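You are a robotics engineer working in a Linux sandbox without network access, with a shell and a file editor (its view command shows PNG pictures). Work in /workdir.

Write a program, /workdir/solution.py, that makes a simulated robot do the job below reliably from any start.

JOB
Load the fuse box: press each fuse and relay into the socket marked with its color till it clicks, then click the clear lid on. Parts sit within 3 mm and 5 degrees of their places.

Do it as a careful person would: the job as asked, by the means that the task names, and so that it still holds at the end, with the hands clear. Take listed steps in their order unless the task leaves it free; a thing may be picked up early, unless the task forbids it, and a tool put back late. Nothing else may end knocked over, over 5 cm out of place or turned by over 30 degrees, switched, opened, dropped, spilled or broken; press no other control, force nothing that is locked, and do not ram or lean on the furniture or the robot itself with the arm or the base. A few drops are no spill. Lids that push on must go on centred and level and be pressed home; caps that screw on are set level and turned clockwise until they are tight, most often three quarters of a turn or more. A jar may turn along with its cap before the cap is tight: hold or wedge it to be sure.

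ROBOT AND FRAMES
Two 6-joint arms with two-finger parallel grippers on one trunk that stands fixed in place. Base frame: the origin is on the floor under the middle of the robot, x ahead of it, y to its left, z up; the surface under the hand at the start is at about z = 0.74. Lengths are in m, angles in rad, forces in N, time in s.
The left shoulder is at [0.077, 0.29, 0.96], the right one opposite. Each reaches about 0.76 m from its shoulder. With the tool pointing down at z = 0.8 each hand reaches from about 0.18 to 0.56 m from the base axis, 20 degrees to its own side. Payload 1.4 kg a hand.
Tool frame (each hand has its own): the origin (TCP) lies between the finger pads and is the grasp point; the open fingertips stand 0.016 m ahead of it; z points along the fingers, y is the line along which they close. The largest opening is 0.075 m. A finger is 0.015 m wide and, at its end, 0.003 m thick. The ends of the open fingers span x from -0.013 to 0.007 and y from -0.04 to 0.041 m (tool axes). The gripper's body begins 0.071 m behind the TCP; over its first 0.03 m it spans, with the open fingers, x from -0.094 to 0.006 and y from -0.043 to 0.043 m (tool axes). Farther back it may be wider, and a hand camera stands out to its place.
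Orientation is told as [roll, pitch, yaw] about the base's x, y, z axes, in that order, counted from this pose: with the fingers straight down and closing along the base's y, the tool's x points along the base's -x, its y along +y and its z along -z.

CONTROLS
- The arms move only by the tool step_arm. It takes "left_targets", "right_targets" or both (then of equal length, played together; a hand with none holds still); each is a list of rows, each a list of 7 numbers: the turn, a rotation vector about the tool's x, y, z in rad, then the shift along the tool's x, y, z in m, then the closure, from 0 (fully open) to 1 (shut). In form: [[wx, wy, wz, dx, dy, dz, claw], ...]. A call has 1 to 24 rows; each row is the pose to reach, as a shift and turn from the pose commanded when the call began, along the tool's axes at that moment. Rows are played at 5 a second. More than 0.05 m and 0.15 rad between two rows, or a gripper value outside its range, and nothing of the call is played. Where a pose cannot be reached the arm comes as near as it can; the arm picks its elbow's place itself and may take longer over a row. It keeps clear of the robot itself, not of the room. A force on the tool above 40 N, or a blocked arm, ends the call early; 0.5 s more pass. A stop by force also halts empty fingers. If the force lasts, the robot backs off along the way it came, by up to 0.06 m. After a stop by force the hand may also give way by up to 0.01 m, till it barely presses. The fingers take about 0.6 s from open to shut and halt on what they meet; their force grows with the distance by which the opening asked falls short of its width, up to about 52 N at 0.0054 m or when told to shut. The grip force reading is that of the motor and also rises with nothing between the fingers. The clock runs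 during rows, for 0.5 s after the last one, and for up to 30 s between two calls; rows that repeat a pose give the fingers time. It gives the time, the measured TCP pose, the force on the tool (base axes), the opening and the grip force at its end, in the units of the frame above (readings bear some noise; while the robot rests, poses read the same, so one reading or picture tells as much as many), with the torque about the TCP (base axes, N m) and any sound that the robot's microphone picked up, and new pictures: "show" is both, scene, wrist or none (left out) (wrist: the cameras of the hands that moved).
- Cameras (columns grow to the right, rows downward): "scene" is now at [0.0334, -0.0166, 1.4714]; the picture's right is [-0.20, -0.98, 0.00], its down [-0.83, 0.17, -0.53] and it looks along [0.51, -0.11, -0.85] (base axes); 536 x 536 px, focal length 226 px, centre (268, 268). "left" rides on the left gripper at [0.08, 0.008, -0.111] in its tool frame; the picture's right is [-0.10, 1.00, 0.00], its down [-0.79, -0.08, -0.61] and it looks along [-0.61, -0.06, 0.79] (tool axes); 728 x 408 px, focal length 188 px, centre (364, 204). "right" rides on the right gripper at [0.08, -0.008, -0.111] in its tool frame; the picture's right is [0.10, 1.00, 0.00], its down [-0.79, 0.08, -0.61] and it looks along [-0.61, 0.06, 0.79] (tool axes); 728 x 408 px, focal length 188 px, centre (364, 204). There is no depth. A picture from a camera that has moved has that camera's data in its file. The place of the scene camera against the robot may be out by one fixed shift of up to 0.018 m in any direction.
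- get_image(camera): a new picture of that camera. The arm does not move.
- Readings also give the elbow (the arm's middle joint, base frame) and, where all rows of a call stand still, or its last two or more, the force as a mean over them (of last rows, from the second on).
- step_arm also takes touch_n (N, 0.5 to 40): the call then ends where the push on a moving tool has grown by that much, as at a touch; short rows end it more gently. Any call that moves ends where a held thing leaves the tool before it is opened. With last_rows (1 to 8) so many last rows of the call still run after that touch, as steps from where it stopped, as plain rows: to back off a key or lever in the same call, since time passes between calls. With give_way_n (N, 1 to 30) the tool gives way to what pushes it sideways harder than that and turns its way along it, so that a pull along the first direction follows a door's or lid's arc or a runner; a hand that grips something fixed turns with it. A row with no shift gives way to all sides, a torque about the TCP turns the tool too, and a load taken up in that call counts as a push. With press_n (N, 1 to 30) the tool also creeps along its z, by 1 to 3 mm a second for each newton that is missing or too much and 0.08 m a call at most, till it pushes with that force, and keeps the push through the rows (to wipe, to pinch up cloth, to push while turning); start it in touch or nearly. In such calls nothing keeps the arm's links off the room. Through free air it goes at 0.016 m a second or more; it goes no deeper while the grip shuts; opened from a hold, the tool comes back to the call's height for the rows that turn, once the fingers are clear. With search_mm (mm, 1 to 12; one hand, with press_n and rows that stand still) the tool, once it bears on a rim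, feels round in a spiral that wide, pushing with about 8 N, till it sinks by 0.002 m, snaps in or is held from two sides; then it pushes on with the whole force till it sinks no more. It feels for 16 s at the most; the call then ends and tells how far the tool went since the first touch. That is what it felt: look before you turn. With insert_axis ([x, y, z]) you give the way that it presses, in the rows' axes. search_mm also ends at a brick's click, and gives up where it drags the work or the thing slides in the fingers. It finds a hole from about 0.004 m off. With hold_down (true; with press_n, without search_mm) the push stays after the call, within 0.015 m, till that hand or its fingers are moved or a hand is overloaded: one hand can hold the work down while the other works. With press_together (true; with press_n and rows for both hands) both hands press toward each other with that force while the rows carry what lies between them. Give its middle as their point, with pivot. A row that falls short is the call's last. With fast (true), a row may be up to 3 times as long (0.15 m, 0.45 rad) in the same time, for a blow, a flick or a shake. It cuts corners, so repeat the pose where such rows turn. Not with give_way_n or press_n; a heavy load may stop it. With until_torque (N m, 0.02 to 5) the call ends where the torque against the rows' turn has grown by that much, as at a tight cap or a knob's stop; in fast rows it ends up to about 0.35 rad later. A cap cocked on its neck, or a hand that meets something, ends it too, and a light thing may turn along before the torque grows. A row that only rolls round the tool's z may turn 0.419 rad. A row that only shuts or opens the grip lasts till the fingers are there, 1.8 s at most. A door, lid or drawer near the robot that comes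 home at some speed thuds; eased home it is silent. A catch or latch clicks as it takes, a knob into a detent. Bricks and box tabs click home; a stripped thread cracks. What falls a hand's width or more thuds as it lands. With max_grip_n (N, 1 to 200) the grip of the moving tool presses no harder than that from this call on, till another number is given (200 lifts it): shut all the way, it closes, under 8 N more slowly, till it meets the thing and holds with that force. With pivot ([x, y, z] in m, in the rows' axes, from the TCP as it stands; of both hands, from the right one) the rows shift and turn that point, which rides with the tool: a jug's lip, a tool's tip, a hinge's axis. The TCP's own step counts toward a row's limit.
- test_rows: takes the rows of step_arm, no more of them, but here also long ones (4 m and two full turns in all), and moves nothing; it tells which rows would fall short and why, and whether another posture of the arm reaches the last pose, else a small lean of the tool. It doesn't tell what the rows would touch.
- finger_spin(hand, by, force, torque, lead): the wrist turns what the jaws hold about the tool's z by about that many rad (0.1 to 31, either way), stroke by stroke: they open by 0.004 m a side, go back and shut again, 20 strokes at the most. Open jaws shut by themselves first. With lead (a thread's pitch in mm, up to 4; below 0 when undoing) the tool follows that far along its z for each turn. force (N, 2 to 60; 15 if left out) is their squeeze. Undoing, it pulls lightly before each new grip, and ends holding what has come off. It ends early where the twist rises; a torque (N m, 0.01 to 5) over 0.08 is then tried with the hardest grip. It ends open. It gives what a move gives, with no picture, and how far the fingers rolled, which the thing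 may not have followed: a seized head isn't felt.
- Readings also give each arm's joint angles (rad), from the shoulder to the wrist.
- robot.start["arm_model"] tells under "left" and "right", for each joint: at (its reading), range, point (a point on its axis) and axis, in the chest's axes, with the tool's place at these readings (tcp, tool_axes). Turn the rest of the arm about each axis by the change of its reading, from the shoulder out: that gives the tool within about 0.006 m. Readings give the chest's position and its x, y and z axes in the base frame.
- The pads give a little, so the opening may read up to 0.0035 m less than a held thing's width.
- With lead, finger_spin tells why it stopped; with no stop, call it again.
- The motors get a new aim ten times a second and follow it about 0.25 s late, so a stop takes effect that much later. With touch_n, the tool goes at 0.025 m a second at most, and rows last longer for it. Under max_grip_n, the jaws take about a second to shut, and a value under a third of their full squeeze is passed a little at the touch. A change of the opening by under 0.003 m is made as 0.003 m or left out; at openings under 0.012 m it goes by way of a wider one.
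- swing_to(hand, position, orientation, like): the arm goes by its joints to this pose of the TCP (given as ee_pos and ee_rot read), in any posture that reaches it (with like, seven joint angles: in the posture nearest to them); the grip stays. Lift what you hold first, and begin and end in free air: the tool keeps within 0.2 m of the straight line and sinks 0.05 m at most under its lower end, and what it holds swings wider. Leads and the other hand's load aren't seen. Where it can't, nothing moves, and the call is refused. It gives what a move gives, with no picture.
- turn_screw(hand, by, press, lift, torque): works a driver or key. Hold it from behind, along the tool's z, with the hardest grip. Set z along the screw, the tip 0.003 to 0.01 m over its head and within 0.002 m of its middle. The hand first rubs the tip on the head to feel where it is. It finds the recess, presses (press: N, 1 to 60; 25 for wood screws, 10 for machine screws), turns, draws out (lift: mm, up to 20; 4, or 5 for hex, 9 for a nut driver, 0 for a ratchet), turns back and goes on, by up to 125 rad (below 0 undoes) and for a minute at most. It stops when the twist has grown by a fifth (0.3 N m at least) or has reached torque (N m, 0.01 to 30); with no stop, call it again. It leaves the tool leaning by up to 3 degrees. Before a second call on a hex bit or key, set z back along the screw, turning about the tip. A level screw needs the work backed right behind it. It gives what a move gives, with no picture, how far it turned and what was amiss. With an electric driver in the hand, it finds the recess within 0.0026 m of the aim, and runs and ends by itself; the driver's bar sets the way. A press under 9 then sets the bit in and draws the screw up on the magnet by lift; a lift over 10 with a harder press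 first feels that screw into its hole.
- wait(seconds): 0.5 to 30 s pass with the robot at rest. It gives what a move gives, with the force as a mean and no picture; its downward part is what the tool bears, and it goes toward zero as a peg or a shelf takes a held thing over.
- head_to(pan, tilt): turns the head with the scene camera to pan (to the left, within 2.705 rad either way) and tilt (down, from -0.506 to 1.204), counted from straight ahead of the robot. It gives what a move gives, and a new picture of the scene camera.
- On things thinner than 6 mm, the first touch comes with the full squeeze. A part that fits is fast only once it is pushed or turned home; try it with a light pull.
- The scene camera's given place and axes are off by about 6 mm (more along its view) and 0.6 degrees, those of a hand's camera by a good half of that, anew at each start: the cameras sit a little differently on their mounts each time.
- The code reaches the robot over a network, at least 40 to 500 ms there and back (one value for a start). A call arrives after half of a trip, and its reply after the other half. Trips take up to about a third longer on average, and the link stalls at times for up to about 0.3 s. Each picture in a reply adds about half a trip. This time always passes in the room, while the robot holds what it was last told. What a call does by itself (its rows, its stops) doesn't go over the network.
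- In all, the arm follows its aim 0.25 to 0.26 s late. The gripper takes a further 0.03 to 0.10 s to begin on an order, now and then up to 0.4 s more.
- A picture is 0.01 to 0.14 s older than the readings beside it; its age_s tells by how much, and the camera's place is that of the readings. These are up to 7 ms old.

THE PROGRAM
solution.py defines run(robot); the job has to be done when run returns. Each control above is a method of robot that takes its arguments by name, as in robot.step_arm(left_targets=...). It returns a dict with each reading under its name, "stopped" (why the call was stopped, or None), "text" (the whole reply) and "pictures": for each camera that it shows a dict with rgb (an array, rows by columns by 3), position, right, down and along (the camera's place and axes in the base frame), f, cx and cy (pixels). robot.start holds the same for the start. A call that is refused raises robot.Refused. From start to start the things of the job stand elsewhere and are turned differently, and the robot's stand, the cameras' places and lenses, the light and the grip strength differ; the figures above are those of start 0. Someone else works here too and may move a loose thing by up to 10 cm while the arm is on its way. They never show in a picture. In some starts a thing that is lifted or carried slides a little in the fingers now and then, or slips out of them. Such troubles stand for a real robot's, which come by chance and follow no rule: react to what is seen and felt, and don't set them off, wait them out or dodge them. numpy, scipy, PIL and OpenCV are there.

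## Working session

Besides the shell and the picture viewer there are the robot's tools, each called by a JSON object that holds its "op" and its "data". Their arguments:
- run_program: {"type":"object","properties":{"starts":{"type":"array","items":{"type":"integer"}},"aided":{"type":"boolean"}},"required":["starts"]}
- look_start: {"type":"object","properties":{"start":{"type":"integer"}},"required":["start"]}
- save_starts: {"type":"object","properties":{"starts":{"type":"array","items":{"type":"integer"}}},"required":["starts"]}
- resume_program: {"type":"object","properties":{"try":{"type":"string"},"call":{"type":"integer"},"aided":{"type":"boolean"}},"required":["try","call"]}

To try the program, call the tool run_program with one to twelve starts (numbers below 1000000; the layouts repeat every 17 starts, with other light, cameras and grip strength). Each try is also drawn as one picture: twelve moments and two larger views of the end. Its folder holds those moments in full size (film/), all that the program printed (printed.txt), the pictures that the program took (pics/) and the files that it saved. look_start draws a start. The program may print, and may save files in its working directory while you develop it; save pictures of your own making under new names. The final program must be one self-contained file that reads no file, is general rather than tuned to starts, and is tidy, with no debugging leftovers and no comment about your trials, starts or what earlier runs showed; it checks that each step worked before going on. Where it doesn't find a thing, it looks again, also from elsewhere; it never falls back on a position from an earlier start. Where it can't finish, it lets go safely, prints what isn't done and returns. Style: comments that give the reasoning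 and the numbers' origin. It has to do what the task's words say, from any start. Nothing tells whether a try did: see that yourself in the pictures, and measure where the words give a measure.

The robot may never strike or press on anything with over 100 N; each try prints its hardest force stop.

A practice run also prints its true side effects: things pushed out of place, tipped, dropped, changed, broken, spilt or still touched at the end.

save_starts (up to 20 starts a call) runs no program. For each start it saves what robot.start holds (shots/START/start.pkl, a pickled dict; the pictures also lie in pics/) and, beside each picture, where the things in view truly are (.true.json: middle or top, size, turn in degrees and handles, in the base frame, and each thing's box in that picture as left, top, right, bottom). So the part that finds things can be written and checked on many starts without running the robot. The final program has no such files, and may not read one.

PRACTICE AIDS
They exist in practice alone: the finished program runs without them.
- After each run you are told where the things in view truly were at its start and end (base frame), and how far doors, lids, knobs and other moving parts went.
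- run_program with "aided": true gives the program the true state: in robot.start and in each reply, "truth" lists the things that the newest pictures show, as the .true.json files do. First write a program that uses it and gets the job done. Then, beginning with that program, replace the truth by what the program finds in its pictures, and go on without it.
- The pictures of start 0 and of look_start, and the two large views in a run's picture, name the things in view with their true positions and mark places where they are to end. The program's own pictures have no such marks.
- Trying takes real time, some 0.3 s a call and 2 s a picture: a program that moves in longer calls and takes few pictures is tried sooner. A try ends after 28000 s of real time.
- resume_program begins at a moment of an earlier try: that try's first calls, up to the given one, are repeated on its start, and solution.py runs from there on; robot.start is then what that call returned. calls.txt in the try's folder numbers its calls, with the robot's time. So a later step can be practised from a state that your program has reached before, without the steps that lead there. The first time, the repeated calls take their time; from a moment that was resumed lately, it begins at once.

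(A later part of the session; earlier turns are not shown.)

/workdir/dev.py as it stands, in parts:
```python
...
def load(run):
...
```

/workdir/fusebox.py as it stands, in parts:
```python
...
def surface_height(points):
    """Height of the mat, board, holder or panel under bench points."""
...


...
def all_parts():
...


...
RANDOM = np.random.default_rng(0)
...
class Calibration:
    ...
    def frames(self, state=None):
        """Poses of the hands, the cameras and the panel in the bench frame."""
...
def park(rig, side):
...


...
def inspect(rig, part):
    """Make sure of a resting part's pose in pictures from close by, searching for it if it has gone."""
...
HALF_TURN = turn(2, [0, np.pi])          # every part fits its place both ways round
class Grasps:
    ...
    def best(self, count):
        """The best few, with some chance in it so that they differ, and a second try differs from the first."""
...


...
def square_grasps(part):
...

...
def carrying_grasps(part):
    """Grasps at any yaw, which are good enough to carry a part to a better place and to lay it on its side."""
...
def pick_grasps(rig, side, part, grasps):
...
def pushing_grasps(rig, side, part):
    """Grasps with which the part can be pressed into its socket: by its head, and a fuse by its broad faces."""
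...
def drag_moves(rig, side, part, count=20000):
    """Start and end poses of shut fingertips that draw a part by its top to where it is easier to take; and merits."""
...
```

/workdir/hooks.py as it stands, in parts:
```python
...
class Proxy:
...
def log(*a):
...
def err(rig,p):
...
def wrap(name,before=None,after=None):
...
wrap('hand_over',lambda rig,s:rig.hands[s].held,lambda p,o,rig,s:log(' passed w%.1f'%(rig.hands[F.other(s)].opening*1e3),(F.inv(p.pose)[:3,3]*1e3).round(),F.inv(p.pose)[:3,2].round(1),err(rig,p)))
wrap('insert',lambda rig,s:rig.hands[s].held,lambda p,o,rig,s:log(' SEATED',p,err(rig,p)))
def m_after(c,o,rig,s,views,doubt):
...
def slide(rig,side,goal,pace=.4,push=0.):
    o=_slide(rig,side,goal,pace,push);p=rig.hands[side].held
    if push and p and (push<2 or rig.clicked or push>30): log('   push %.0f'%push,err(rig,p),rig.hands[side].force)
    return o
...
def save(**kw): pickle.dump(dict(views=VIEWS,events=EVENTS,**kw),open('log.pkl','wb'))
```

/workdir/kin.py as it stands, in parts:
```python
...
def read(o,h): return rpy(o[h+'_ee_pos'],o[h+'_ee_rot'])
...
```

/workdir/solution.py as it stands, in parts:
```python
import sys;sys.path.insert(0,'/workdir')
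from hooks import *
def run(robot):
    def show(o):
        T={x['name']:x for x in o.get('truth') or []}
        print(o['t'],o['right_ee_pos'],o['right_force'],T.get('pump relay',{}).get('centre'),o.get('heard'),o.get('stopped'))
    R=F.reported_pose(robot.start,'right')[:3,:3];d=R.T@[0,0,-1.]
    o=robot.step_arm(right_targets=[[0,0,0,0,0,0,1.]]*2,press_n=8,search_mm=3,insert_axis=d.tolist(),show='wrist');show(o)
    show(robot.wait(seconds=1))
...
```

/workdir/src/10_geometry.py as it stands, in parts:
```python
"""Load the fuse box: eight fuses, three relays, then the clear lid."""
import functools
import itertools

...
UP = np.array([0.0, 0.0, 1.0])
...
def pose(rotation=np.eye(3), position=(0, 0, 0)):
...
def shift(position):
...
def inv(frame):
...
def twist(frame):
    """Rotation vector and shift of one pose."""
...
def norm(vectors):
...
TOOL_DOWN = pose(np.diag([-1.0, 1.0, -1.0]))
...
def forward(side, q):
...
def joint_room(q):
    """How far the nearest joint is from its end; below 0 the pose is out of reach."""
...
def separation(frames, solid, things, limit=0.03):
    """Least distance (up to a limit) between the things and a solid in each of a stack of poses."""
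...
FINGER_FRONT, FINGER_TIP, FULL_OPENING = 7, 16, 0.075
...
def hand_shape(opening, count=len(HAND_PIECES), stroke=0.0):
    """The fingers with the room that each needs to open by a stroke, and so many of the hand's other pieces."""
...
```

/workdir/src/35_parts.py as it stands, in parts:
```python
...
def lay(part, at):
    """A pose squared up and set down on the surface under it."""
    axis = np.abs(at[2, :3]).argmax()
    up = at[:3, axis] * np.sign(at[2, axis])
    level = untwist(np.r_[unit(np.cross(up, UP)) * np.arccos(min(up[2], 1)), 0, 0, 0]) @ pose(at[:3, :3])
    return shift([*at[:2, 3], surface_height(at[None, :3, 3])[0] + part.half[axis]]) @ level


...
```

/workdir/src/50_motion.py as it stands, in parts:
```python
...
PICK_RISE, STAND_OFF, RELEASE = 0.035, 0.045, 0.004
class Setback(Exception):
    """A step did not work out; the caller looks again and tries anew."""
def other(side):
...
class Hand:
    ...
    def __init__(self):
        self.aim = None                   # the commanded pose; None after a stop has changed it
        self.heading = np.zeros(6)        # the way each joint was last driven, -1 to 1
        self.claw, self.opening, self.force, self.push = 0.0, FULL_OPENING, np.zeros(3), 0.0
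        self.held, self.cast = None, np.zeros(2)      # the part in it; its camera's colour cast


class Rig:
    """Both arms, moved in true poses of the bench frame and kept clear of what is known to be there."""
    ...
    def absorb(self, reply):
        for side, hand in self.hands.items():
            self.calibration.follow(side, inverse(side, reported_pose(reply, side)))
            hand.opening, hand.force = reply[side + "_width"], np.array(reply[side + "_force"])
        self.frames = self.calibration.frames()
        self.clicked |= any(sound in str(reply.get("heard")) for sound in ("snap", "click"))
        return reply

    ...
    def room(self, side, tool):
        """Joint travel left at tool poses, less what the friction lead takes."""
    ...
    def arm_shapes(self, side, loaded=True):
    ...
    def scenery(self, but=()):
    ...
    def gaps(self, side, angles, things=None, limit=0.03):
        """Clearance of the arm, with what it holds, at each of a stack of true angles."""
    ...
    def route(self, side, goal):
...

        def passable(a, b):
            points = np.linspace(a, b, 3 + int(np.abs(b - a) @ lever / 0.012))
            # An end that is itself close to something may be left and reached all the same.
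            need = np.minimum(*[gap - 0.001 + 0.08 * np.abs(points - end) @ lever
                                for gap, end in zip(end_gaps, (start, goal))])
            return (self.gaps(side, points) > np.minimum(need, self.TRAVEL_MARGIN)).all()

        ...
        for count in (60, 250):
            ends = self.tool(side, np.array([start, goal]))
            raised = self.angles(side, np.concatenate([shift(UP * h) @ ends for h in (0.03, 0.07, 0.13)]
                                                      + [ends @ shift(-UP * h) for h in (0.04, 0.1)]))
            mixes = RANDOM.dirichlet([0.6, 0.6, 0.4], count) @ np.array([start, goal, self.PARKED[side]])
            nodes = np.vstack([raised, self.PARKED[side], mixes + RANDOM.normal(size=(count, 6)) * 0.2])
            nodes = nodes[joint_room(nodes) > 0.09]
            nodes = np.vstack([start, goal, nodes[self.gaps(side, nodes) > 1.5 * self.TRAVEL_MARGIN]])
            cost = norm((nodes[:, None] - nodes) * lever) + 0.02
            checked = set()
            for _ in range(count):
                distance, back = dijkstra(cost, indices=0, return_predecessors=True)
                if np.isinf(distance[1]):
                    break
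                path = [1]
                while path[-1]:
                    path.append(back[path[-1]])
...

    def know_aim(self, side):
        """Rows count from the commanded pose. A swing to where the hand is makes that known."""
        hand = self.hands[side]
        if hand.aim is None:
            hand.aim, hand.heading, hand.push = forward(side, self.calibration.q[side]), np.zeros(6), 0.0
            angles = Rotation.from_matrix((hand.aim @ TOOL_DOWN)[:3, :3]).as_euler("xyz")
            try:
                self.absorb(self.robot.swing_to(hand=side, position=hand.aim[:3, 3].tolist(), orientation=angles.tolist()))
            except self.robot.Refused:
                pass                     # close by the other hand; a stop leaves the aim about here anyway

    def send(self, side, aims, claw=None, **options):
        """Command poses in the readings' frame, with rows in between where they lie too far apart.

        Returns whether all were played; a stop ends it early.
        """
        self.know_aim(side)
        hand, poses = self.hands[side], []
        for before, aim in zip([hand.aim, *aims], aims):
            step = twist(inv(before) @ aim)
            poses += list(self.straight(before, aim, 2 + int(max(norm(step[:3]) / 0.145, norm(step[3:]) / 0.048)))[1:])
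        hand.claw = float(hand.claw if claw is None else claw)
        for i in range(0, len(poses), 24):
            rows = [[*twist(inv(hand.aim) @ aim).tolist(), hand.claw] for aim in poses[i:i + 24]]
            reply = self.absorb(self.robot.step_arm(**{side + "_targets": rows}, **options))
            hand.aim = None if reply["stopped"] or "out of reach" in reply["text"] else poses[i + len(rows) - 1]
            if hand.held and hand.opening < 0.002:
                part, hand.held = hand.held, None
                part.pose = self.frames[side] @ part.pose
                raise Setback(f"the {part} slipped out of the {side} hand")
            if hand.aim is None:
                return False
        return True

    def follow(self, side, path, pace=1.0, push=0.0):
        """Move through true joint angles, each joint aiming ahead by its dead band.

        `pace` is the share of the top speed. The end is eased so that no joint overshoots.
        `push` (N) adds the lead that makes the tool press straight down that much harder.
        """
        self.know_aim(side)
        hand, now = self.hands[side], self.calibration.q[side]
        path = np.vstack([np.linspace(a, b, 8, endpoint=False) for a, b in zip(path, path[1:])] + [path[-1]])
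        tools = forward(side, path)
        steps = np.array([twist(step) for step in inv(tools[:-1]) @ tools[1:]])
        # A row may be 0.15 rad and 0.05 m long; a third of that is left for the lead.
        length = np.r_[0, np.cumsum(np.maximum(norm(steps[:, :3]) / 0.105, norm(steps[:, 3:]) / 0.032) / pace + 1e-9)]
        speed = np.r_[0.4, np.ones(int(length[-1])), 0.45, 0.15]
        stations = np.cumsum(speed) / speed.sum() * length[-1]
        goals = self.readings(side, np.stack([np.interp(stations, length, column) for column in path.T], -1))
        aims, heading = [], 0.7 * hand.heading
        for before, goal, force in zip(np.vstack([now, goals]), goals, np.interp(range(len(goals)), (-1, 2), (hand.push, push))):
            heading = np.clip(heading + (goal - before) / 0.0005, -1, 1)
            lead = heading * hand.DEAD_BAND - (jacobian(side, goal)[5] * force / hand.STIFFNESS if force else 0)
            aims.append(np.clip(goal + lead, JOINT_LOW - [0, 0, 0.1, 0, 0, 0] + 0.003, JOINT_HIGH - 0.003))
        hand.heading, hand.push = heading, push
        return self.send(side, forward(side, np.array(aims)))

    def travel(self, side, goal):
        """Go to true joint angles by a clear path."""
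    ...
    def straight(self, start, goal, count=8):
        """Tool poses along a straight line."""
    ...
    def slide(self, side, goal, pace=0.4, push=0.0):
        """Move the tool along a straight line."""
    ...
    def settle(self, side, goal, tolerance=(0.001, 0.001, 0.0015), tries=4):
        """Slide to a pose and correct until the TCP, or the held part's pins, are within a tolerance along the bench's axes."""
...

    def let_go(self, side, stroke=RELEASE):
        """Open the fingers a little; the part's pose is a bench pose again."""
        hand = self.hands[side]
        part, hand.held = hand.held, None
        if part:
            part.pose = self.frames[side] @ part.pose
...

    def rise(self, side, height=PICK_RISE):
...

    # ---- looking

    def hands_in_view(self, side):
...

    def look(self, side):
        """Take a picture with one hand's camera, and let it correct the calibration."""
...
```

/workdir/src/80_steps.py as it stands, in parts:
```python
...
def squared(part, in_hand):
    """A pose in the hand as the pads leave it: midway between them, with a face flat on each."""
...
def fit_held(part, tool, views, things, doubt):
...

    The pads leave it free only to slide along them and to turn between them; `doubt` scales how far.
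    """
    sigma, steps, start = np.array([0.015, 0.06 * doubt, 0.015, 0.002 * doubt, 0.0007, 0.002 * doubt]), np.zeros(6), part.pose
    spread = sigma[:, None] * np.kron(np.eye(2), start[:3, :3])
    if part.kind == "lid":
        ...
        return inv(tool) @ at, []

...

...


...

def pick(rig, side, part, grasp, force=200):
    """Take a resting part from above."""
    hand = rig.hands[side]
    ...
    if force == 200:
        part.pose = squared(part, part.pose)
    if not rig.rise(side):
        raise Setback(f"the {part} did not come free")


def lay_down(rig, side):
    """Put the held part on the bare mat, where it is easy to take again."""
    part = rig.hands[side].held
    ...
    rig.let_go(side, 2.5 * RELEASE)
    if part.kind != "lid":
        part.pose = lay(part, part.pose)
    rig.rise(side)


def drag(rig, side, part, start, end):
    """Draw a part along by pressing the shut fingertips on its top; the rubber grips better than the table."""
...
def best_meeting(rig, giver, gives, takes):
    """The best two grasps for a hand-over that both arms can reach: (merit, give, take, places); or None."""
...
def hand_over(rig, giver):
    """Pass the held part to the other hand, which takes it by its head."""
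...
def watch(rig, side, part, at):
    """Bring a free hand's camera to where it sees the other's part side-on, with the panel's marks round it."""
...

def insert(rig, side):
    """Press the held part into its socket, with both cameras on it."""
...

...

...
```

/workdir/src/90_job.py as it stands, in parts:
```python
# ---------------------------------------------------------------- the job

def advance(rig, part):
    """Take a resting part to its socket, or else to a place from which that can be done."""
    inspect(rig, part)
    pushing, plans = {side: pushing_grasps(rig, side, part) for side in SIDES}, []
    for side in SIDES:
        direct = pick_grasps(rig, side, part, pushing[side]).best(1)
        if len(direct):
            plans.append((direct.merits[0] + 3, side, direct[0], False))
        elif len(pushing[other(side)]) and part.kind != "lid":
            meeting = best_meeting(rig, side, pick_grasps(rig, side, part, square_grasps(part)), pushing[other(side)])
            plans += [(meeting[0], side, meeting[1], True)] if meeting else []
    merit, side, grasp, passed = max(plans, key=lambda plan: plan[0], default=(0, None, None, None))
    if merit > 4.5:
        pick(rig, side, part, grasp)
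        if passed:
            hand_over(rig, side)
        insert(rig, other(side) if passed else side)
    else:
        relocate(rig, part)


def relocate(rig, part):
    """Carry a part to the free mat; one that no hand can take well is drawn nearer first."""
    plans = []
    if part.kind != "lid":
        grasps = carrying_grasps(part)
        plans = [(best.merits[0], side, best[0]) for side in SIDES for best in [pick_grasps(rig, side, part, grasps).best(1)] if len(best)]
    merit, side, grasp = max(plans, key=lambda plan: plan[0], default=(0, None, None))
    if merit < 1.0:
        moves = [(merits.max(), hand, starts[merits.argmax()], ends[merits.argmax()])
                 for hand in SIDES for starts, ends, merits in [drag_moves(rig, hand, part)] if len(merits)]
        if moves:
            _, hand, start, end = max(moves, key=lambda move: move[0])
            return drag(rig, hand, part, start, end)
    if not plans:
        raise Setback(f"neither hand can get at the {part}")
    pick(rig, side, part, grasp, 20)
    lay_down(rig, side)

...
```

```bash
cd /workdir; cp -r src src_bak_021; python3 - <<'P'
import re
def sub(f,a,b,n=1):
    s=open(f).read(); assert s.count(a)>=1,(f,a); assert n==0 or s.count(a)==n,(f,a,s.count(a)); open(f,'w').write(s.replace(a,b))
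M='src/50_motion.py'
sub(M,'''        self.aim = None                   # the commanded pose; None after a stop has changed it
''','''        self.aim, self.lost = None, True  # the commanded pose, and whether the robot has changed it by itself since
''')
sub(M,'''            hand.opening, hand.force = reply[side + "_width"], np.array(reply[side + "_force"])
''','''            hand.opening, hand.force, hand.joints = reply[side + "_width"], np.array(reply[side + "_force"]), reply[side + "_joint angles"]
''')
sub(M,'''        self.claw, self.opening, self.force, self.push = 0.0, FULL_OPENING, np.zeros(3), 0.0
''','''        self.claw, self.opening, self.force, self.push, self.joints = 0.0, FULL_OPENING, np.zeros(3), 0.0, None
''')
s=open(M).read()
a=s.index('        def passable(a, b):'); b=s.index('            cost = norm((nodes[:, None]')
s=s[:a]+'''        def spare(points):
            # An end that is itself close to something may be left and reached all the same.
            need = np.minimum(*[gap - 0.001 + 0.08 * np.abs(points - end) @ lever for gap, end in zip(end_gaps, (start, goal))])
            return self.gaps(side, points) - np.minimum(need, self.TRAVEL_MARGIN)

        def passable(a, b):
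            return spare(np.linspace(a, b, 3 + int(np.abs(b - a) @ lever / 0.012))).min() > 0

        if passable(start, goal):
            return np.array([start, goal])
        for count in (60, 250):
            ends = self.tool(side, np.array([start, goal]))
            raised = self.angles(side, np.concatenate([shift(UP * h) @ ends for h in (0.03, 0.07, 0.13)]
                                                      + [ends @ shift(-UP * h) for h in (0.04, 0.1)]))
            mixes = RANDOM.dirichlet([0.6, 0.6, 0.4], count) @ np.array([start, goal, self.PARKED[side]])
            nearby = np.tile([start, goal], (count // 5, 1)) + RANDOM.normal(size=(count // 5 * 2, 6)) * 0.025 / lever
            nodes = np.vstack([raised, self.PARKED[side], nearby, mixes + RANDOM.normal(size=(count, 6)) * 0.2])
            nodes = nodes[joint_room(nodes) > 0.09]
            nodes = np.vstack([start, goal, nodes[spare(nodes) > 0.5 * self.TRAVEL_MARGIN]])
'''+s[b:]
a=s.index('    def know_aim(self, side):'); b=s.index('    def follow(self, side, path')
s=s[:a]+'''    def know_aim(self, side):
        """Rows count from the commanded pose. A swing to where the hand is makes that known."""
        hand = self.hands[side]
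        if hand.lost:
            hand.aim, hand.heading, hand.push = forward(side, self.calibration.q[side]), np.zeros(6), 0.0
            angles = Rotation.from_matrix((hand.aim @ TOOL_DOWN)[:3, :3]).as_euler("xyz")
            # That is refused close by the other hand. Till it works, rows make up what the readings fall short by.
            with contextlib.suppress(self.robot.Refused):
                self.absorb(self.robot.swing_to(hand=side, position=hand.aim[:3, 3].tolist(), orientation=angles.tolist(),
                                                like=list(hand.joints)))
                hand.lost = False

    def send(self, side, aims, claw=None, **options):
        """Command poses in the readings' frame, with rows in between where they lie too far apart.

        Returns whether all were played; a stop ends it early.
        """
        hand, poses = self.hands[side], []
        for before, aim in zip([hand.aim, *aims], aims):
            step = twist(inv(before) @ aim)
            poses += list(self.straight(before, aim, 2 + int(max(norm(step[:3]) / 0.145, norm(step[3:]) / 0.048)))[1:])
        hand.claw = float(hand.claw if claw is None else claw)
        for i in range(0, len(poses), 24):
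            rows = [[*twist(inv(hand.aim) @ aim).tolist(), hand.claw] for aim in poses[i:i + 24]]
            reply = self.absorb(self.robot.step_arm(**{side + "_targets": rows}, **options))
            stopped = bool(reply["stopped"]) or "out of reach" in reply["text"]
            hand.aim, hand.lost = poses[i + len(rows) - 1], hand.lost or stopped or "press_n" in options
            self.check_holds()
            if stopped:
                return False
        return True

    def check_holds(self):
        """Fingers that have come together have lost their part. It is taken to lie under them till it is seen again."""
        for side, hand in self.hands.items():
            if hand.held and hand.opening < 0.002:
                part, hand.held = hand.held, None
                part.pose = lay(part, self.frames[side] @ part.pose)
                raise Setback(f"the {part} slipped out of the {side} hand")

'''+s[b:]
s=s.replace('''    def let_go(self, side''','''    def feel_in(self, side):
        """Let the arm's own spiral search seat what stands on a socket's rim."""
        self.know_aim(side)
        down = -self.frames[side][2, :3]
        self.send(side, [self.hands[side].aim] * 2, press_n=8, search_mm=3, insert_axis=down.tolist())
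        self.know_aim(side)

    def let_go(self, side''')
s=s.replace('''    # ---- looking
''','''    def withdraw(self, side):
        """Draw a hand away from what is round it: straight up, or an empty one back along its fingers if that is clearer."""
        here = self.frames[side]
        ways = [self.straight(here, goal, 4)[1:] for goal in (shift(UP * PICK_RISE) @ here, here @ shift(-UP * STAND_OFF))]
        merits = [self.gaps(side, self.angles(side, way)).mean() + 0.2 * min(self.room(side, way).min(), 0) for way in ways]
        self.slide(side, ways[0 if self.hands[side].held else int(np.argmax(merits))][-1], 0.3)

    # ---- looking
''')
open(M,'w').write(s)
sub('src/10_geometry.py','import functools\n','import contextlib\nimport functools\n')
sub('src/35_parts.py','''    return shift([*at[:2, 3], surface_height(at[None, :3, 3])[0] + part.half[axis]]) @ level
''','''    height = -part.tip[0, 2] if part.kind == "lid" else part.half[axis]
    return shift([*at[:2, 3], surface_height(at[None, :3, 3])[0] + height]) @ level
''')
S='src/80_steps.py'
sub(S,'''    The pads leave it free only to slide along them and to turn between them; `doubt` scales how far.
    """
    sigma, steps, start = np.array([0.015, 0.06 * doubt, 0.015, 0.002 * doubt, 0.0007, 0.002 * doubt]), np.zeros(6), part.pose
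''','''    It may have slid along the pads and turned between them, or lie a little skew in them; `doubt` scales how far.
    """
    sigma, steps, start = doubt * np.array([0.025, 0.06, 0.025, 0.002, 0.0007 / doubt, 0.002]), np.zeros(6), part.pose
''')
sub(S,'''def pick(rig, side, part, grasp, force=200):
    """Take a resting part from above."""''','''def take_hold(rig, side, part, grasp, force=200):
    """Grasp a resting part from above."""''')
sub(S,'''        part.pose = squared(part, part.pose)
    if not rig.rise(side):
''','''        part.pose = squared(part, part.pose)


def pick(rig, side, part, grasp, force=200):
    take_hold(rig, side, part, grasp, force)
    if not rig.rise(side):
''')
sub(S,'''    if part.kind != "lid":
        part.pose = lay(part, part.pose)
''','''    part.pose = lay(part, part.pose)
''')
s=open(S).read()
a=s.index('def insert(rig, side):')
s=s[:a]+'''class Insertion:
    """Presses the part in one hand into its socket, while the other hand's camera watches."""

    def __init__(self, rig, side):
        self.rig, self.side, self.watcher, self.part = rig, side, other(side), rig.hands[side].held
        sockets = self.part.socket @ HALF_TURN
        self.socket = sockets[rig.room(side, rig.frames["panel"] @ sockets @ inv(self.part.pose)).argmax()]

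    def tool(self, height):
        """The tool's pose with the part that high over its seat."""
        return self.rig.frames["panel"] @ shift(UP * height) @ self.socket @ inv(self.part.pose)

    def height(self):
        return (inv(self.rig.frames["panel"] @ self.socket) @ self.rig.frames[self.side] @ self.part.pose)[2, 3]

    def measure(self, doubt=1.0):
        measure(self.rig, self.side, [self.rig.look(self.watcher), self.rig.look(self.side)], doubt)

    def check(self, doubt=1.0):
        """Measure, and make sure that the hand can still bring the part home as it holds it."""
        self.measure(doubt)
        rig, side, home = self.rig, self.side, self.tool(0)
        if rig.room(side, home) < -0.02 or separation(home[None], hand_shape(rig.hands[side].opening), rig.scenery())[0] < -0.001:
            raise Setback(f"the {self.part} sits too awkwardly in the {side} hand")

    def approach(self):
        # The lid has to come in over the seated relays, which stand 26 mm high.
        rig, side, part = self.rig, self.side, self.part
        above = rig.angles(side, self.tool(part.depth + (0.04 if part.kind == "lid" else 0.014)))
        if rig.gaps(side, above[None], rig.arm_shapes(self.watcher))[0] < 0.03:
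            park(rig, self.watcher)
        rig.travel(side, above)
        watch(rig, self.watcher, part, rig.frames["panel"] @ shift(UP * (part.depth + 0.005)) @ self.socket)
        self.check(2.0)

    def enter(self):
        """Line the pins up just over their slots and lower them in; if they stand on the rim, feel for the slots."""
        rig, side, rim = self.rig, self.side, self.part.depth
        for _ in range(3):
            rig.settle(side, self.tool(rim + 0.005), (0.002,) * 3, 2)
            self.check()
            rig.settle(side, self.tool(rim + 0.002), (0.0007, 0.0005, 0.0015))
            rig.slide(side, self.tool(rim - 0.006), 0.08, 3)
            if self.height() > rim - 0.004:
                rig.feel_in(side)
            if self.height() < rim - 0.004:
                return
            rig.rise(side, 0.007)
        raise Setback(f"the {self.part} does not find its socket")

    def press(self):
        """Press ever harder till the click, which takes 13 to 21 N, and let go once the part is seen to be home."""
        rig, side, part = self.rig, self.side, self.part
        for force in np.arange(6, 37, 5):
            if rig.clicked or not rig.slide(side, self.tool(0), 0.3, force):
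                break
        rig.slide(side, self.tool(0), 0.3)
        self.measure()
        if not rig.clicked or self.height() > 0.003:
            # The arm gives by 1.6 mm for each newton, so this is a light pull of 5 N on a part that is fast.
            rig.slide(side, self.tool(0.008), 0.2)
            self.measure()
            if self.height() > 0.003:
                raise Setback(f"the {part} does not click home")
            rig.slide(side, self.tool(0), 0.2)
        rig.let_go(side)
        part.pose, part.seated = rig.frames["panel"] @ part.socket, True
        rig.rise(side)


def insert(rig, side, entered=False):
    insertion, rig.clicked = Insertion(rig, side), False
    if entered:
        watch(rig, insertion.watcher, insertion.part, rig.frames[side] @ insertion.part.pose)
    else:
        insertion.approach()
        insertion.enter()
    insertion.press()
'''
open(S,'w').write(s)
open('src/90_job.py','w').write('''# ---------------------------------------------------------------- the job

def stands_in_socket(rig, part):
    """Whether a resting part has its pins in their slots, as after slipping from the fingers right over them."""
    offset = inv(rig.frames["panel"] @ part.socket) @ part.pose
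    return norm(offset[:2, 3]) < 0.003 and offset[2, 3] < part.depth - 0.004 and min(abs(offset[0, 0]), offset[2, 2]) > 0.99


def advance(rig, part):
    """Take a resting part to its socket, or else to a place from which that can be done."""
    inspect(rig, part)
    pushing, plans = {side: pushing_grasps(rig, side, part) for side in SIDES}, []
    for side in SIDES:
        direct = pick_grasps(rig, side, part, pushing[side]).best(1)
        if len(direct):
            plans.append((direct.merits[0] + 3, side, direct[0], False))
        elif len(pushing[other(side)]) and part.kind != "lid":
            meeting = best_meeting(rig, side, pick_grasps(rig, side, part, square_grasps(part)), pushing[other(side)])
            plans += [(meeting[0], side, meeting[1], True)] if meeting else []
    merit, side, grasp, passed = max(plans, key=lambda plan: plan[0], default=(0, None, None, None))
    if merit < 4.5:
        relocate(rig, part)
    elif passed:
        pick(rig, side, part, grasp)
        hand_over(rig, side)
        insert(rig, other(side))
    else:
        entered = stands_in_socket(rig, part)
        (take_hold if entered else pick)(rig, side, part, grasp)
        insert(rig, side, entered)


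def relocate(rig, part):
    """Carry a part to the free mat; one that no hand can take well is drawn nearer first."""
    plans = []
    if part.kind != "lid":
        grasps = carrying_grasps(part)
        plans = [(best.merits[0], side, best[0]) for side in SIDES for best in [pick_grasps(rig, side, part, grasps).best(1)] if len(best)]
    merit, side, grasp = max(plans, key=lambda plan: plan[0], default=(0, None, None))
    if merit < 1.0:
        moves = [(merits.max(), hand, starts[merits.argmax()], ends[merits.argmax()])
                 for hand in SIDES for starts, ends, merits in [drag_moves(rig, hand, part)] if len(merits)]
        if moves:
            _, hand, start, end = max(moves, key=lambda move: move[0])
            return drag(rig, hand, part, start, end)
    if not plans:
        raise Setback(f"neither hand can get at the {part}")
    pick(rig, side, part, grasp, 20)
    lay_down(rig, side)


def behind_panel(part):
    """There the hand has to reach over the sockets, which it cannot do once they are filled."""
    return not part.seated and part.pose is not None and part.pose[0, 3] > 0.055 and abs(part.pose[1, 3]) < 0.17


def fetch(rig, part):
    inspect(rig, part)
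    if behind_panel(part):
        relocate(rig, part)


def stow(rig, side):
    """Bring a hand clear, laying down what it holds."""
    if rig.gaps(side, rig.angles(side)[None])[0] < rig.TRAVEL_MARGIN:
        rig.withdraw(side)
    if rig.hands[side].held:
        lay_down(rig, side)
    park(rig, side)


def recover(rig):
    """Empty the hands and park them. One arm may be in the other's way, so they take turns."""
    for side in sorted(SIDES, key=lambda side: rig.hands[side].held is not None) * 3:
        try:
            stow(rig, side)
        except Setback as setback:
            print(setback)


def attempt(rig, step, *args):
    """Whether a step worked. If not, the arms are made ready for the next one."""
    try:
        step(rig, *args)
        return True
    except Setback as setback:
        print(setback)
        recover(rig)
        return False


def seat(rig, parts):
    """A part that gives trouble waits till the others are out of its way."""
    for part in parts * 3:
        for _ in range(4):
            if not part.seated:
                attempt(rig, advance, part)
    return all(part.seated for part in parts)


def run(robot):
    rig = Rig(robot)
    *parts, lid = rig.loose = all_parts()
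    if any(attempt(rig, survey) for _ in range(3)):
        for part in rig.loose[::-1]:
            if part.pose is None:
                attempt(rig, search, part)
        for part in parts * 3:
            if behind_panel(part):
                attempt(rig, fetch, part)
        # From right to left, so that seated parts never hide the next socket from the left camera.
        if seat(rig, sorted(parts, key=lambda part: part.socket[1, 3])):
            seat(rig, [lid])
    recover(rig)
    undone = [str(part) for part in rig.loose if not part.seated]
    print("Not clicked in: " + ", ".join(undone) if undone else "All fuses and relays are in, and the lid is on.")
''')
sub('src/50_motion.py','''        self.know_aim(side)
        self.send(side, [self.hands[side].aim], np.clip''','''        self.know_aim(side)
        self.send(side, [self.hands[side].aim], np.clip''')
H='hooks.py'
sub(H,"wrap('insert',lambda rig,s:rig.hands[s].held,lambda p,o,rig,s:","wrap('insert',lambda rig,s,*a:rig.hands[s].held,lambda p,o,rig,*a:")
sub(H,"if push and p and (push<2 or","if push and p and (push<4 or")
open(H,'a').write('''
_feel=F.Rig.feel_in
def feel(rig,side):
    p=rig.hands[side].held;_feel(rig,side);log('   FEEL',err(rig,p),rig.hands[side].force,rig.hands[side].lost)
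F.Rig.feel_in=feel
''')
open('solution.py','w').write('''import sys;sys.path.insert(0,'/workdir')
from hooks import *
def run(robot):
    robot=Proxy(robot)
    try: F.run(robot)
    except Exception: log(traceback.format_exc());raise
    finally: save(truth=robot.truth)
''')
P
./build.sh; python3 -c "
import pickle;s=pickle.load(open('shots/0/start.pkl','rb'));print([k for k in s], s['left_joint angles'])"
```

```text
['stopped', 'text', 't', 'left_ee_pos', 'left_ee_rot', 'left_force', 'left_ft_torque', 'left_width', 'left_grip_force', 'left_joint angles', 'left_elbow', 'right_ee_pos', 'right_ee_rot', 'right_force', 'right_ft_torque', 'right_width', 'right_grip_force', 'right_joint angles', 'right_elbow', 'chest position', 'chest axes', 'head pan, tilt', 'pictures', 'arm_model'] [0.538, 0.264, 0.0, 1.501, 1.368, 1.58, 0.536]
```

{"op": "run_program", "data": {"starts": [34,35,36,37,38,39], "aided": true}}

```text
start 34: the program ran to its end; ended at 1514 s after 773 calls; force stops 0; side effects: none; picture: runs/022_start34/film.png
truly, at the start (base frame, m): yellow maxi fuse middle [0.632, 0.178, 0.744], turned -154.0 degrees; green maxi fuse middle [0.441, 0.18, 0.744], turned 172.0 degrees; orange maxi fuse middle [0.651, -0.052, 0.759], turned 92.0 degrees; red maxi fuse middle [0.402, -0.043, 0.759], turned -167.0 degrees; blue maxi fuse middle [0.38, -0.193, 0.751], turned -164.0 degrees; brown maxi fuse middle [0.515, 0.058, 0.774], turned -90.0 degrees; white maxi fuse middle [0.372, 0.079, 0.757], turned 154.0 degrees; purple maxi fuse middle [0.501, 0.179, 0.744], turned 3.0 degrees; horn relay middle [0.597, 0.21, 0.754], turned 96.0 degrees; fan relay middle [0.617, -0.14, 0.769], turned -25.0 degrees; pump relay middle [0.656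, 0.1, 0.769], turned 68.0 degrees; fuse box lid middle [0.516, -0.486, 0.786], turned 109.0 degrees; black fuse panel middle [0.505, -0.18, 0.775], turned -90.0 degrees; fuse box parts board middle [0.545, -0.18, 0.754], turned -90.0 degrees
truly, at the end (base frame, m): yellow maxi fuse middle [0.488, -0.086, 0.8], turned 90.0 degrees; green maxi fuse middle [0.487, -0.113, 0.8], turned -90.0 degrees; orange maxi fuse middle [0.487, -0.14, 0.8], turned -90.0 degrees; red maxi fuse middle [0.487, -0.167, 0.8], turned -90.0 degrees; blue maxi fuse middle [0.487, -0.194, 0.8], turned 90.0 degrees; brown maxi fuse middle [0.487, -0.221, 0.8], turned -90.0 degrees; white maxi fuse middle [0.487, -0.248, 0.8], turned 90.0 degrees; purple maxi fuse middle [0.487, -0.275, 0.8], turned -90.0 degrees; horn relay middle [0.536, -0.11, 0.803], turned 90.0 degrees; fan relay middle [0.536, -0.18, 0.803], turned 90.0 degrees; pump relay middle [0.536, -0.25, 0.803], turned -90.0 degrees; fuse box lid middle [0.505, -0.18, 0.816], turned -90.0 degrees; black fuse panel middle [0.505, -0.18, 0.775], turned -90.0 degrees; fuse box parts board middle [0.545, -0.18, 0.754], turned -90.0 degrees
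the pump relay is not where it was
no clear path for the left arm
All fuses and relays are in, and the lid is on.

start 35: the program ran to its end; ended at 1329 s after 685 calls; force stops 0; side effects: none; picture: runs/022_start35/film.png
truly, at the start (base frame, m): yellow maxi fuse middle [0.515, 0.045, 0.774], turned -90.0 degrees; green maxi fuse middle [0.387, -0.205, 0.752], turned 179.0 degrees; orange maxi fuse middle [0.515, -0.029, 0.774], turned -90.0 degrees; red maxi fuse middle [0.381, -0.087, 0.751], turned 150.0 degrees; blue maxi fuse middle [0.382, -0.143, 0.752], turned 180.0 degrees; brown maxi fuse middle [0.515, 0.008, 0.774], turned -90.0 degrees; white maxi fuse middle [0.366, -0.032, 0.744], turned -168.0 degrees; purple maxi fuse middle [0.673, 0.152, 0.744], turned 96.0 degrees; horn relay middle [0.669, 0.04, 0.769], turned 129.0 degrees; fan relay middle [0.627, -0.122, 0.769], turned 121.0 degrees; pump relay middle [0.515, 0.161, 0.754], turned 50.0 degrees; fuse box lid middle [0.581, -0.548, 0.786], turned 117.0 degrees; black fuse panel middle [0.505, -0.23, 0.775], turned -90.0 degrees; fuse box parts board middle [0.545, -0.23, 0.754], turned -90.0 degrees; mailer leaflet middle [0.617, 0.66, 0.913], turned -90.0 degrees
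truly, at the end (base frame, m): yellow maxi fuse middle [0.487, -0.136, 0.8], turned -90.0 degrees; green maxi fuse middle [0.487, -0.163, 0.8], turned 90.0 degrees; orange maxi fuse middle [0.486, -0.19, 0.8], turned -90.0 degrees; red maxi fuse middle [0.487, -0.217, 0.8], turned 90.0 degrees; blue maxi fuse middle [0.487, -0.244, 0.8], turned 90.0 degrees; brown maxi fuse middle [0.487, -0.271, 0.8], turned -90.0 degrees; white maxi fuse middle [0.488, -0.298, 0.8], turned -90.0 degrees; purple maxi fuse middle [0.488, -0.325, 0.8], turned 90.0 degrees; horn relay middle [0.536, -0.16, 0.803], turned 90.0 degrees; fan relay middle [0.536, -0.23, 0.803], turned 90.0 degrees; pump relay middle [0.536, -0.3, 0.803], turned 90.0 degrees; fuse box lid middle [0.505, -0.23, 0.816], turned -90.0 degrees; black fuse panel middle [0.505, -0.23, 0.775], turned -90.0 degrees; fuse box parts board middle [0.545, -0.23, 0.754], turned -90.0 degrees
the left fingers came down on something beside the blue fuse
the left fingers came down on something beside the red fuse
the left fingers came down on something beside the horn relay
All fuses and relays are in, and the lid is on.

start 36: the program ran to its end; ended at 1417 s after 697 calls; force stops 0; side effects: none; picture: runs/022_start36/film.png
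truly, at the start (base frame, m): yellow maxi fuse middle [0.515, 0.195, 0.774], turned -90.0 degrees; green maxi fuse middle [0.341, 0.139, 0.744], turned -11.0 degrees; orange maxi fuse middle [0.658, -0.079, 0.759], turned -97.0 degrees; red maxi fuse middle [0.365, 0.129, 0.749], turned 179.0 degrees; blue maxi fuse middle [0.394, -0.059, 0.759], turned -168.0 degrees; brown maxi fuse middle [0.515, 0.158, 0.774], turned -90.0 degrees; white maxi fuse middle [0.38, 0.035, 0.752], turned 159.0 degrees; purple maxi fuse middle [0.521, 0.284, 0.744], turned 140.0 degrees; horn relay middle [0.69, 0.226, 0.769], turned -7.0 degrees; fan relay middle [0.602, 0.041, 0.769], turned 23.0 degrees; pump relay middle [0.676, 0.168, 0.769], turned -54.0 degrees; fuse box lid middle [0.519, -0.434, 0.785], turned -114.0 degrees; black fuse panel middle [0.505, -0.08, 0.775], turned -90.0 degrees; fuse box parts board middle [0.545, -0.08, 0.754], turned -90.0 degrees
truly, at the end (base frame, m): yellow maxi fuse middle [0.488, 0.015, 0.8], turned -90.0 degrees; green maxi fuse middle [0.487, -0.012, 0.8], turned 90.0 degrees; orange maxi fuse middle [0.487, -0.039, 0.8], turned -90.0 degrees; red maxi fuse middle [0.487, -0.066, 0.8], turned -90.0 degrees; blue maxi fuse middle [0.487, -0.093, 0.8], turned 90.0 degrees; brown maxi fuse middle [0.487, -0.12, 0.8], turned 90.0 degrees; white maxi fuse middle [0.487, -0.147, 0.8], turned 90.0 degrees; purple maxi fuse middle [0.488, -0.174, 0.8], turned -90.0 degrees; horn relay middle [0.537, -0.01, 0.803], turned -90.0 degrees; fan relay middle [0.537, -0.08, 0.803], turned -90.0 degrees; pump relay middle [0.536, -0.15, 0.803], turned -90.0 degrees; fuse box lid middle [0.506, -0.08, 0.816], turned -90.0 degrees; black fuse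 panel middle [0.506, -0.08, 0.775], turned -90.0 degrees
the brown fuse is not where it was
All fuses and relays are in, and the lid is on.

start 37: the program crashed; ended at 1015 s after 479 calls; force stops 0; side effects: none; picture: runs/022_start37/film.png
truly, at the start (base frame, m): yellow maxi fuse middle [0.558, 0.23, 0.744], turned 72.0 degrees; green maxi fuse middle [0.365, -0.044, 0.744], turned 22.0 degrees; orange maxi fuse middle [0.622, -0.088, 0.759], turned -136.0 degrees; red maxi fuse middle [0.365, 0.061, 0.744], turned 65.0 degrees; blue maxi fuse middle [0.407, -0.097, 0.759], turned -173.0 degrees; brown maxi fuse middle [0.515, 0.108, 0.774], turned -90.0 degrees; white maxi fuse middle [0.376, 0.127, 0.744], turned 31.0 degrees; purple maxi fuse middle [0.515, 0.182, 0.774], turned -90.0 degrees; horn relay middle [0.597, 0.126, 0.776], turned -90.0 degrees; fan relay middle [0.659, 0.034, 0.769], turned 94.0 degrees; pump relay middle [0.653, 0.192, 0.769], turned 93.0 degrees; fuse box lid middle [0.502, -0.439, 0.786], turned -26.0 degrees; black fuse panel middle [0.505, -0.13, 0.775], turned -90.0 degrees; fuse box parts board middle [0.545, -0.13, 0.754], turned -90.0 degrees
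truly, at the end (base frame, m): yellow maxi fuse middle [0.558, 0.23, 0.744], turned 72.0 degrees; green maxi fuse middle [0.365, -0.044, 0.744], turned 22.0 degrees; orange maxi fuse middle [0.296, 0.157, 0.744], turned -66.0 degrees; blue maxi fuse middle [0.486, -0.144, 0.8], turned -90.0 degrees; brown maxi fuse middle [0.515, 0.108, 0.774], turned -90.0 degrees; white maxi fuse middle [0.487, -0.198, 0.8], turned 90.0 degrees; purple maxi fuse middle [0.487, -0.225, 0.8], turned -90.0 degrees; horn relay middle [0.597, 0.126, 0.776], turned -90.0 degrees; fan relay middle [0.297, 0.008, 0.754], turned -17.0 degrees; pump relay middle [0.653, 0.192, 0.769], turned 93.0 degrees; fuse box lid middle [0.502, -0.439, 0.786], turned -26.0 degrees; black fuse panel middle [0.505, -0.13, 0.775], turned -90.0 degrees; fuse box parts board middle [0.545, -0.13, 0.754], turned -90.0 degrees
the left fingers came down on something beside the pump relay
the left fingers came down on something beside the pump relay
the left fingers came down on something beside the pump relay
the left fingers came down on something beside the pump relay
the left fingers came down on something beside the white fuse
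the left fingers came down on something beside the white fuse
the left fingers came down on something beside the brown fuse
the left fingers came down on something beside the brown fuse
the left fingers came down on something beside the brown fuse
the left fingers came down on something beside the brown fuse
the left fingers came down on something beside the blue fuse
the left fingers came down on something beside the fan relay
the left fingers came down on something beside the fan relay
Traceback (most recent call last):
  File "solution.py", line 5, in run
    try: F.run(robot)
         ~~~~~^^^^^^^
  File "/workdir/fusebox.py", line 2212, in run
    if seat(rig, sorted(parts, key=lambda part: part.socket[1, 3])):
       ~~~~^^^^^^^^^^^^^^^^^^^^^^^^^^^^^^^^^^^^^^^^^^^^^^^^^^^^^^^^
  File "/workdir/fusebox.py", line 2197, in seat
    attempt(rig, advance, part)
    ~~~~~~~^^^^^^^^^^^^^^^^^^^^
  File "/workdir/hooks.py", line 64, in g
    o=f(*a,**k)
  File "/workdir/fusebox.py", line 2184, in attempt
    step(rig, *args)
    ~~~~^^^^^^^^^^^^
  File "/workdir/fusebox.py", line 2111, in advance
    inspect(rig, part)
    ~~~~~~~^^^^^^^^^^^
  File "/workdir/hooks.py", line 64, in g
    o=f(*a,**k)
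  File "/workdir/fusebox.py", line 1648, in inspect
    search(rig, part)
    ~~~~~~^^^^^^^^^^^
  File "/workdir/hooks.py", line 64, in g
    o=f(*a,**k)
  File "/workdir/fusebox.py", line 1620, in search
    views += cover(rig, side, near[sides == side], views, 6)
             ~~~~~^^^^^^^^^^^^^^^^^^^^^^^^^^^^^^^^^^^^^^^^^^
  File "/workdir/fusebox.py", line 1523, in cover
    while len(taken) < most and (missing > 0.3).any():
                                ^^^^^^^^^^^^^^^^^^^
AttributeError: 'bool' object has no attribute 'any'

start 38: the program ran to its end; ended at 2014 s after 981 calls; force stops 0; side effects: none; picture: runs/022_start38/film.png
truly, at the start (base frame, m): yellow maxi fuse middle [0.515, 0.095, 0.774], turned -90.0 degrees; green maxi fuse middle [0.405, -0.067, 0.759], turned -151.0 degrees; orange maxi fuse middle [0.627, -0.228, 0.759], turned 64.0 degrees; red maxi fuse middle [0.405, -0.131, 0.759], turned 145.0 degrees; blue maxi fuse middle [0.399, 0.008, 0.759], turned -168.0 degrees; brown maxi fuse middle [0.513, 0.177, 0.744], turned -15.0 degrees; white maxi fuse middle [0.361, 0.065, 0.744], turned -112.0 degrees; purple maxi fuse middle [0.515, 0.132, 0.774], turned -90.0 degrees; horn relay middle [0.753, 0.122, 0.758], turned -5.0 degrees; fan relay middle [0.67, 0.044, 0.769], turned 2.0 degrees; pump relay middle [0.65, 0.085, 0.769], turned -8.0 degrees; fuse box lid middle [0.524, -0.476, 0.786], turned 54.0 degrees; black fuse panel middle [0.505, -0.18, 0.775], turned -90.0 degrees; fuse box parts board middle [0.545, -0.18, 0.754], turned -90.0 degrees; mailer leaflet middle [0.617, 0.71, 0.913], turned -90.0 degrees
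truly, at the end (base frame, m): yellow maxi fuse middle [0.515, 0.095, 0.774], turned -90.0 degrees; green maxi fuse middle [0.488, -0.112, 0.8], turned 90.0 degrees; orange maxi fuse middle [0.487, -0.139, 0.8], turned -90.0 degrees; red maxi fuse middle [0.487, -0.166, 0.8], turned 90.0 degrees; blue maxi fuse middle [0.488, -0.193, 0.8], turned -90.0 degrees; brown maxi fuse middle [0.487, -0.22, 0.8], turned -90.0 degrees; white maxi fuse middle [0.487, -0.247, 0.8], turned 90.0 degrees; purple maxi fuse middle [0.487, -0.274, 0.8], turned 90.0 degrees; horn relay middle [0.753, 0.122, 0.758], turned -5.0 degrees; fan relay middle [0.537, -0.18, 0.803], turned 90.0 degrees; pump relay middle [0.536, -0.25, 0.803], turned 90.0 degrees; fuse box lid middle [0.524, -0.476, 0.786], turned 54.0 degrees; black fuse panel middle [0.505, -0.18, 0.775], turned -90.0 degrees; fuse box parts board middle [0.545, -0.18, 0.754], turned -90.0 degrees
the pump relay cannot be handed over as it is held
the fan relay is not where it was
the left fingers came down on something beside the red fuse
the left fingers came down on something beside the horn relay
the left fingers came down on something beside the horn relay
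the left fingers came down on something beside the horn relay
the left fingers came down on something beside the horn relay
the left fingers came down on something beside the yellow fuse
the left fingers came down on something beside the yellow fuse
the left fingers came down on something beside the yellow fuse
the left fingers came down on something beside the yellow fuse
the left fingers came down on something beside the horn relay
the left fingers came down on something beside the horn relay
the left fingers came down on something beside the horn relay
the left fingers came down on something beside the horn relay
the left fingers came down on something beside the yellow fuse
the left fingers came down on something beside the yellow fuse
the left fingers came down on something beside the yellow fuse
the left fingers came down on something beside the yellow fuse
the left fingers came down on something beside the horn relay
the left fingers came down on something beside the horn relay
the left fingers came down on something beside the horn relay
the left fingers came down on something beside the horn relay
the left fingers came down on something beside the yellow fuse
the left fingers came down on something beside the yellow fuse
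the left fingers came down on something beside the yellow fuse
the left fingers came down on something beside the yellow fuse
Not clicked in: yellow fuse, horn relay, clear lid

start 39: the program crashed; ended at 1213 s after 505 calls; force stops 0; side effects: none; picture: runs/022_start39/film.png
truly, at the start (base frame, m): yellow maxi fuse middle [0.639, 0.176, 0.744], turned -6.0 degrees; green maxi fuse middle [0.412, -0.12, 0.761], turned 180.0 degrees; orange maxi fuse middle [0.679, -0.268, 0.759], turned -79.0 degrees; red maxi fuse middle [0.411, 0.186, 0.744], turned 110.0 degrees; blue maxi fuse middle [0.405, -0.065, 0.759], turned 99.0 degrees; brown maxi fuse middle [0.515, 0.058, 0.774], turned -90.0 degrees; white maxi fuse middle [0.364, -0.032, 0.744], turned 81.0 degrees; purple maxi fuse middle [0.515, 0.132, 0.774], turned -90.0 degrees; horn relay middle [0.743, 0.078, 0.758], turned 9.0 degrees; fan relay middle [0.639, -0.05, 0.769], turned 6.0 degrees; pump relay middle [0.548, 0.199, 0.754], turned 66.0 degrees; fuse box lid middle [0.5, -0.526, 0.785], turned 114.0 degrees; black fuse panel middle [0.505, -0.18, 0.775], turned -90.0 degrees; fuse box parts board middle [0.545, -0.18, 0.754], turned -90.0 degrees
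truly, at the end (base frame, m): green maxi fuse middle [0.412, -0.12, 0.761], turned 180.0 degrees; orange maxi fuse middle [0.333, 0.239, 0.744], turned -4.0 degrees; red maxi fuse middle [0.411, 0.186, 0.744], turned 110.0 degrees; blue maxi fuse middle [0.405, -0.065, 0.759], turned 99.0 degrees; brown maxi fuse middle [0.488, -0.221, 0.8], turned -90.0 degrees; white maxi fuse middle [0.488, -0.248, 0.8], turned 90.0 degrees; purple maxi fuse middle [0.488, -0.275, 0.8], turned 90.0 degrees; horn relay middle [0.743, 0.078, 0.758], turned 9.0 degrees; fan relay middle [0.536, -0.18, 0.803], turned -90.0 degrees; pump relay middle [0.537, -0.25, 0.803], turned 90.0 degrees; fuse box lid middle [0.5, -0.527, 0.785], turned 114.0 degrees; fuse box parts board middle [0.545, -0.18, 0.754], turned -90.0 degrees; black fuse panel middle [0.505, -0.18, 0.775], turned -90.0 degrees
the left fingers came down on something beside the pump relay
the left fingers came down on something beside the white fuse
the left fingers came down on something beside the blue fuse
the left fingers came down on something beside the blue fuse
the left fingers came down on something beside the blue fuse
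the left fingers came down on something beside the blue fuse
the left fingers came down on something beside the fan relay
the left fingers came down on something beside the fan relay
the left fingers came down on something beside the fan relay
the left fingers came down on something beside the red fuse
the left fingers came down on something beside the red fuse
the left fingers came down on something beside the red fuse
the left fingers came down on something beside the red fuse
Traceback (most recent call last):
  File "solution.py", line 5, in run
    try: F.run(robot)
         ~~~~~^^^^^^^
  File "/workdir/fusebox.py", line 2212, in run
    if seat(rig, sorted(parts, key=lambda part: part.socket[1, 3])):
       ~~~~^^^^^^^^^^^^^^^^^^^^^^^^^^^^^^^^^^^^^^^^^^^^^^^^^^^^^^^^
  File "/workdir/fusebox.py", line 2197, in seat
    attempt(rig, advance, part)
    ~~~~~~~^^^^^^^^^^^^^^^^^^^^
  File "/workdir/hooks.py", line 64, in g
    o=f(*a,**k)
  File "/workdir/fusebox.py", line 2184, in attempt
    step(rig, *args)
    ~~~~^^^^^^^^^^^^
  File "/workdir/fusebox.py", line 2111, in advance
    inspect(rig, part)
    ~~~~~~~^^^^^^^^^^^
  File "/workdir/hooks.py", line 64, in g
    o=f(*a,**k)
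  File "/workdir/fusebox.py", line 1648, in inspect
    search(rig, part)
    ~~~~~~^^^^^^^^^^^
  File "/workdir/hooks.py", line 64, in g
    o=f(*a,**k)
  File "/workdir/fusebox.py", line 1620, in search
    views += cover(rig, side, near[sides == side], views, 6)
             ~~~~~^^^^^^^^^^^^^^^^^^^^^^^^^^^^^^^^^^^^^^^^^^
  File "/workdir/fusebox.py", line 1523, in cover
    while len(taken) < most and (missing > 0.3).any():
                                ^^^^^^^^^^^^^^^^^^^
AttributeError: 'bool' object has no attribute 'any'
```

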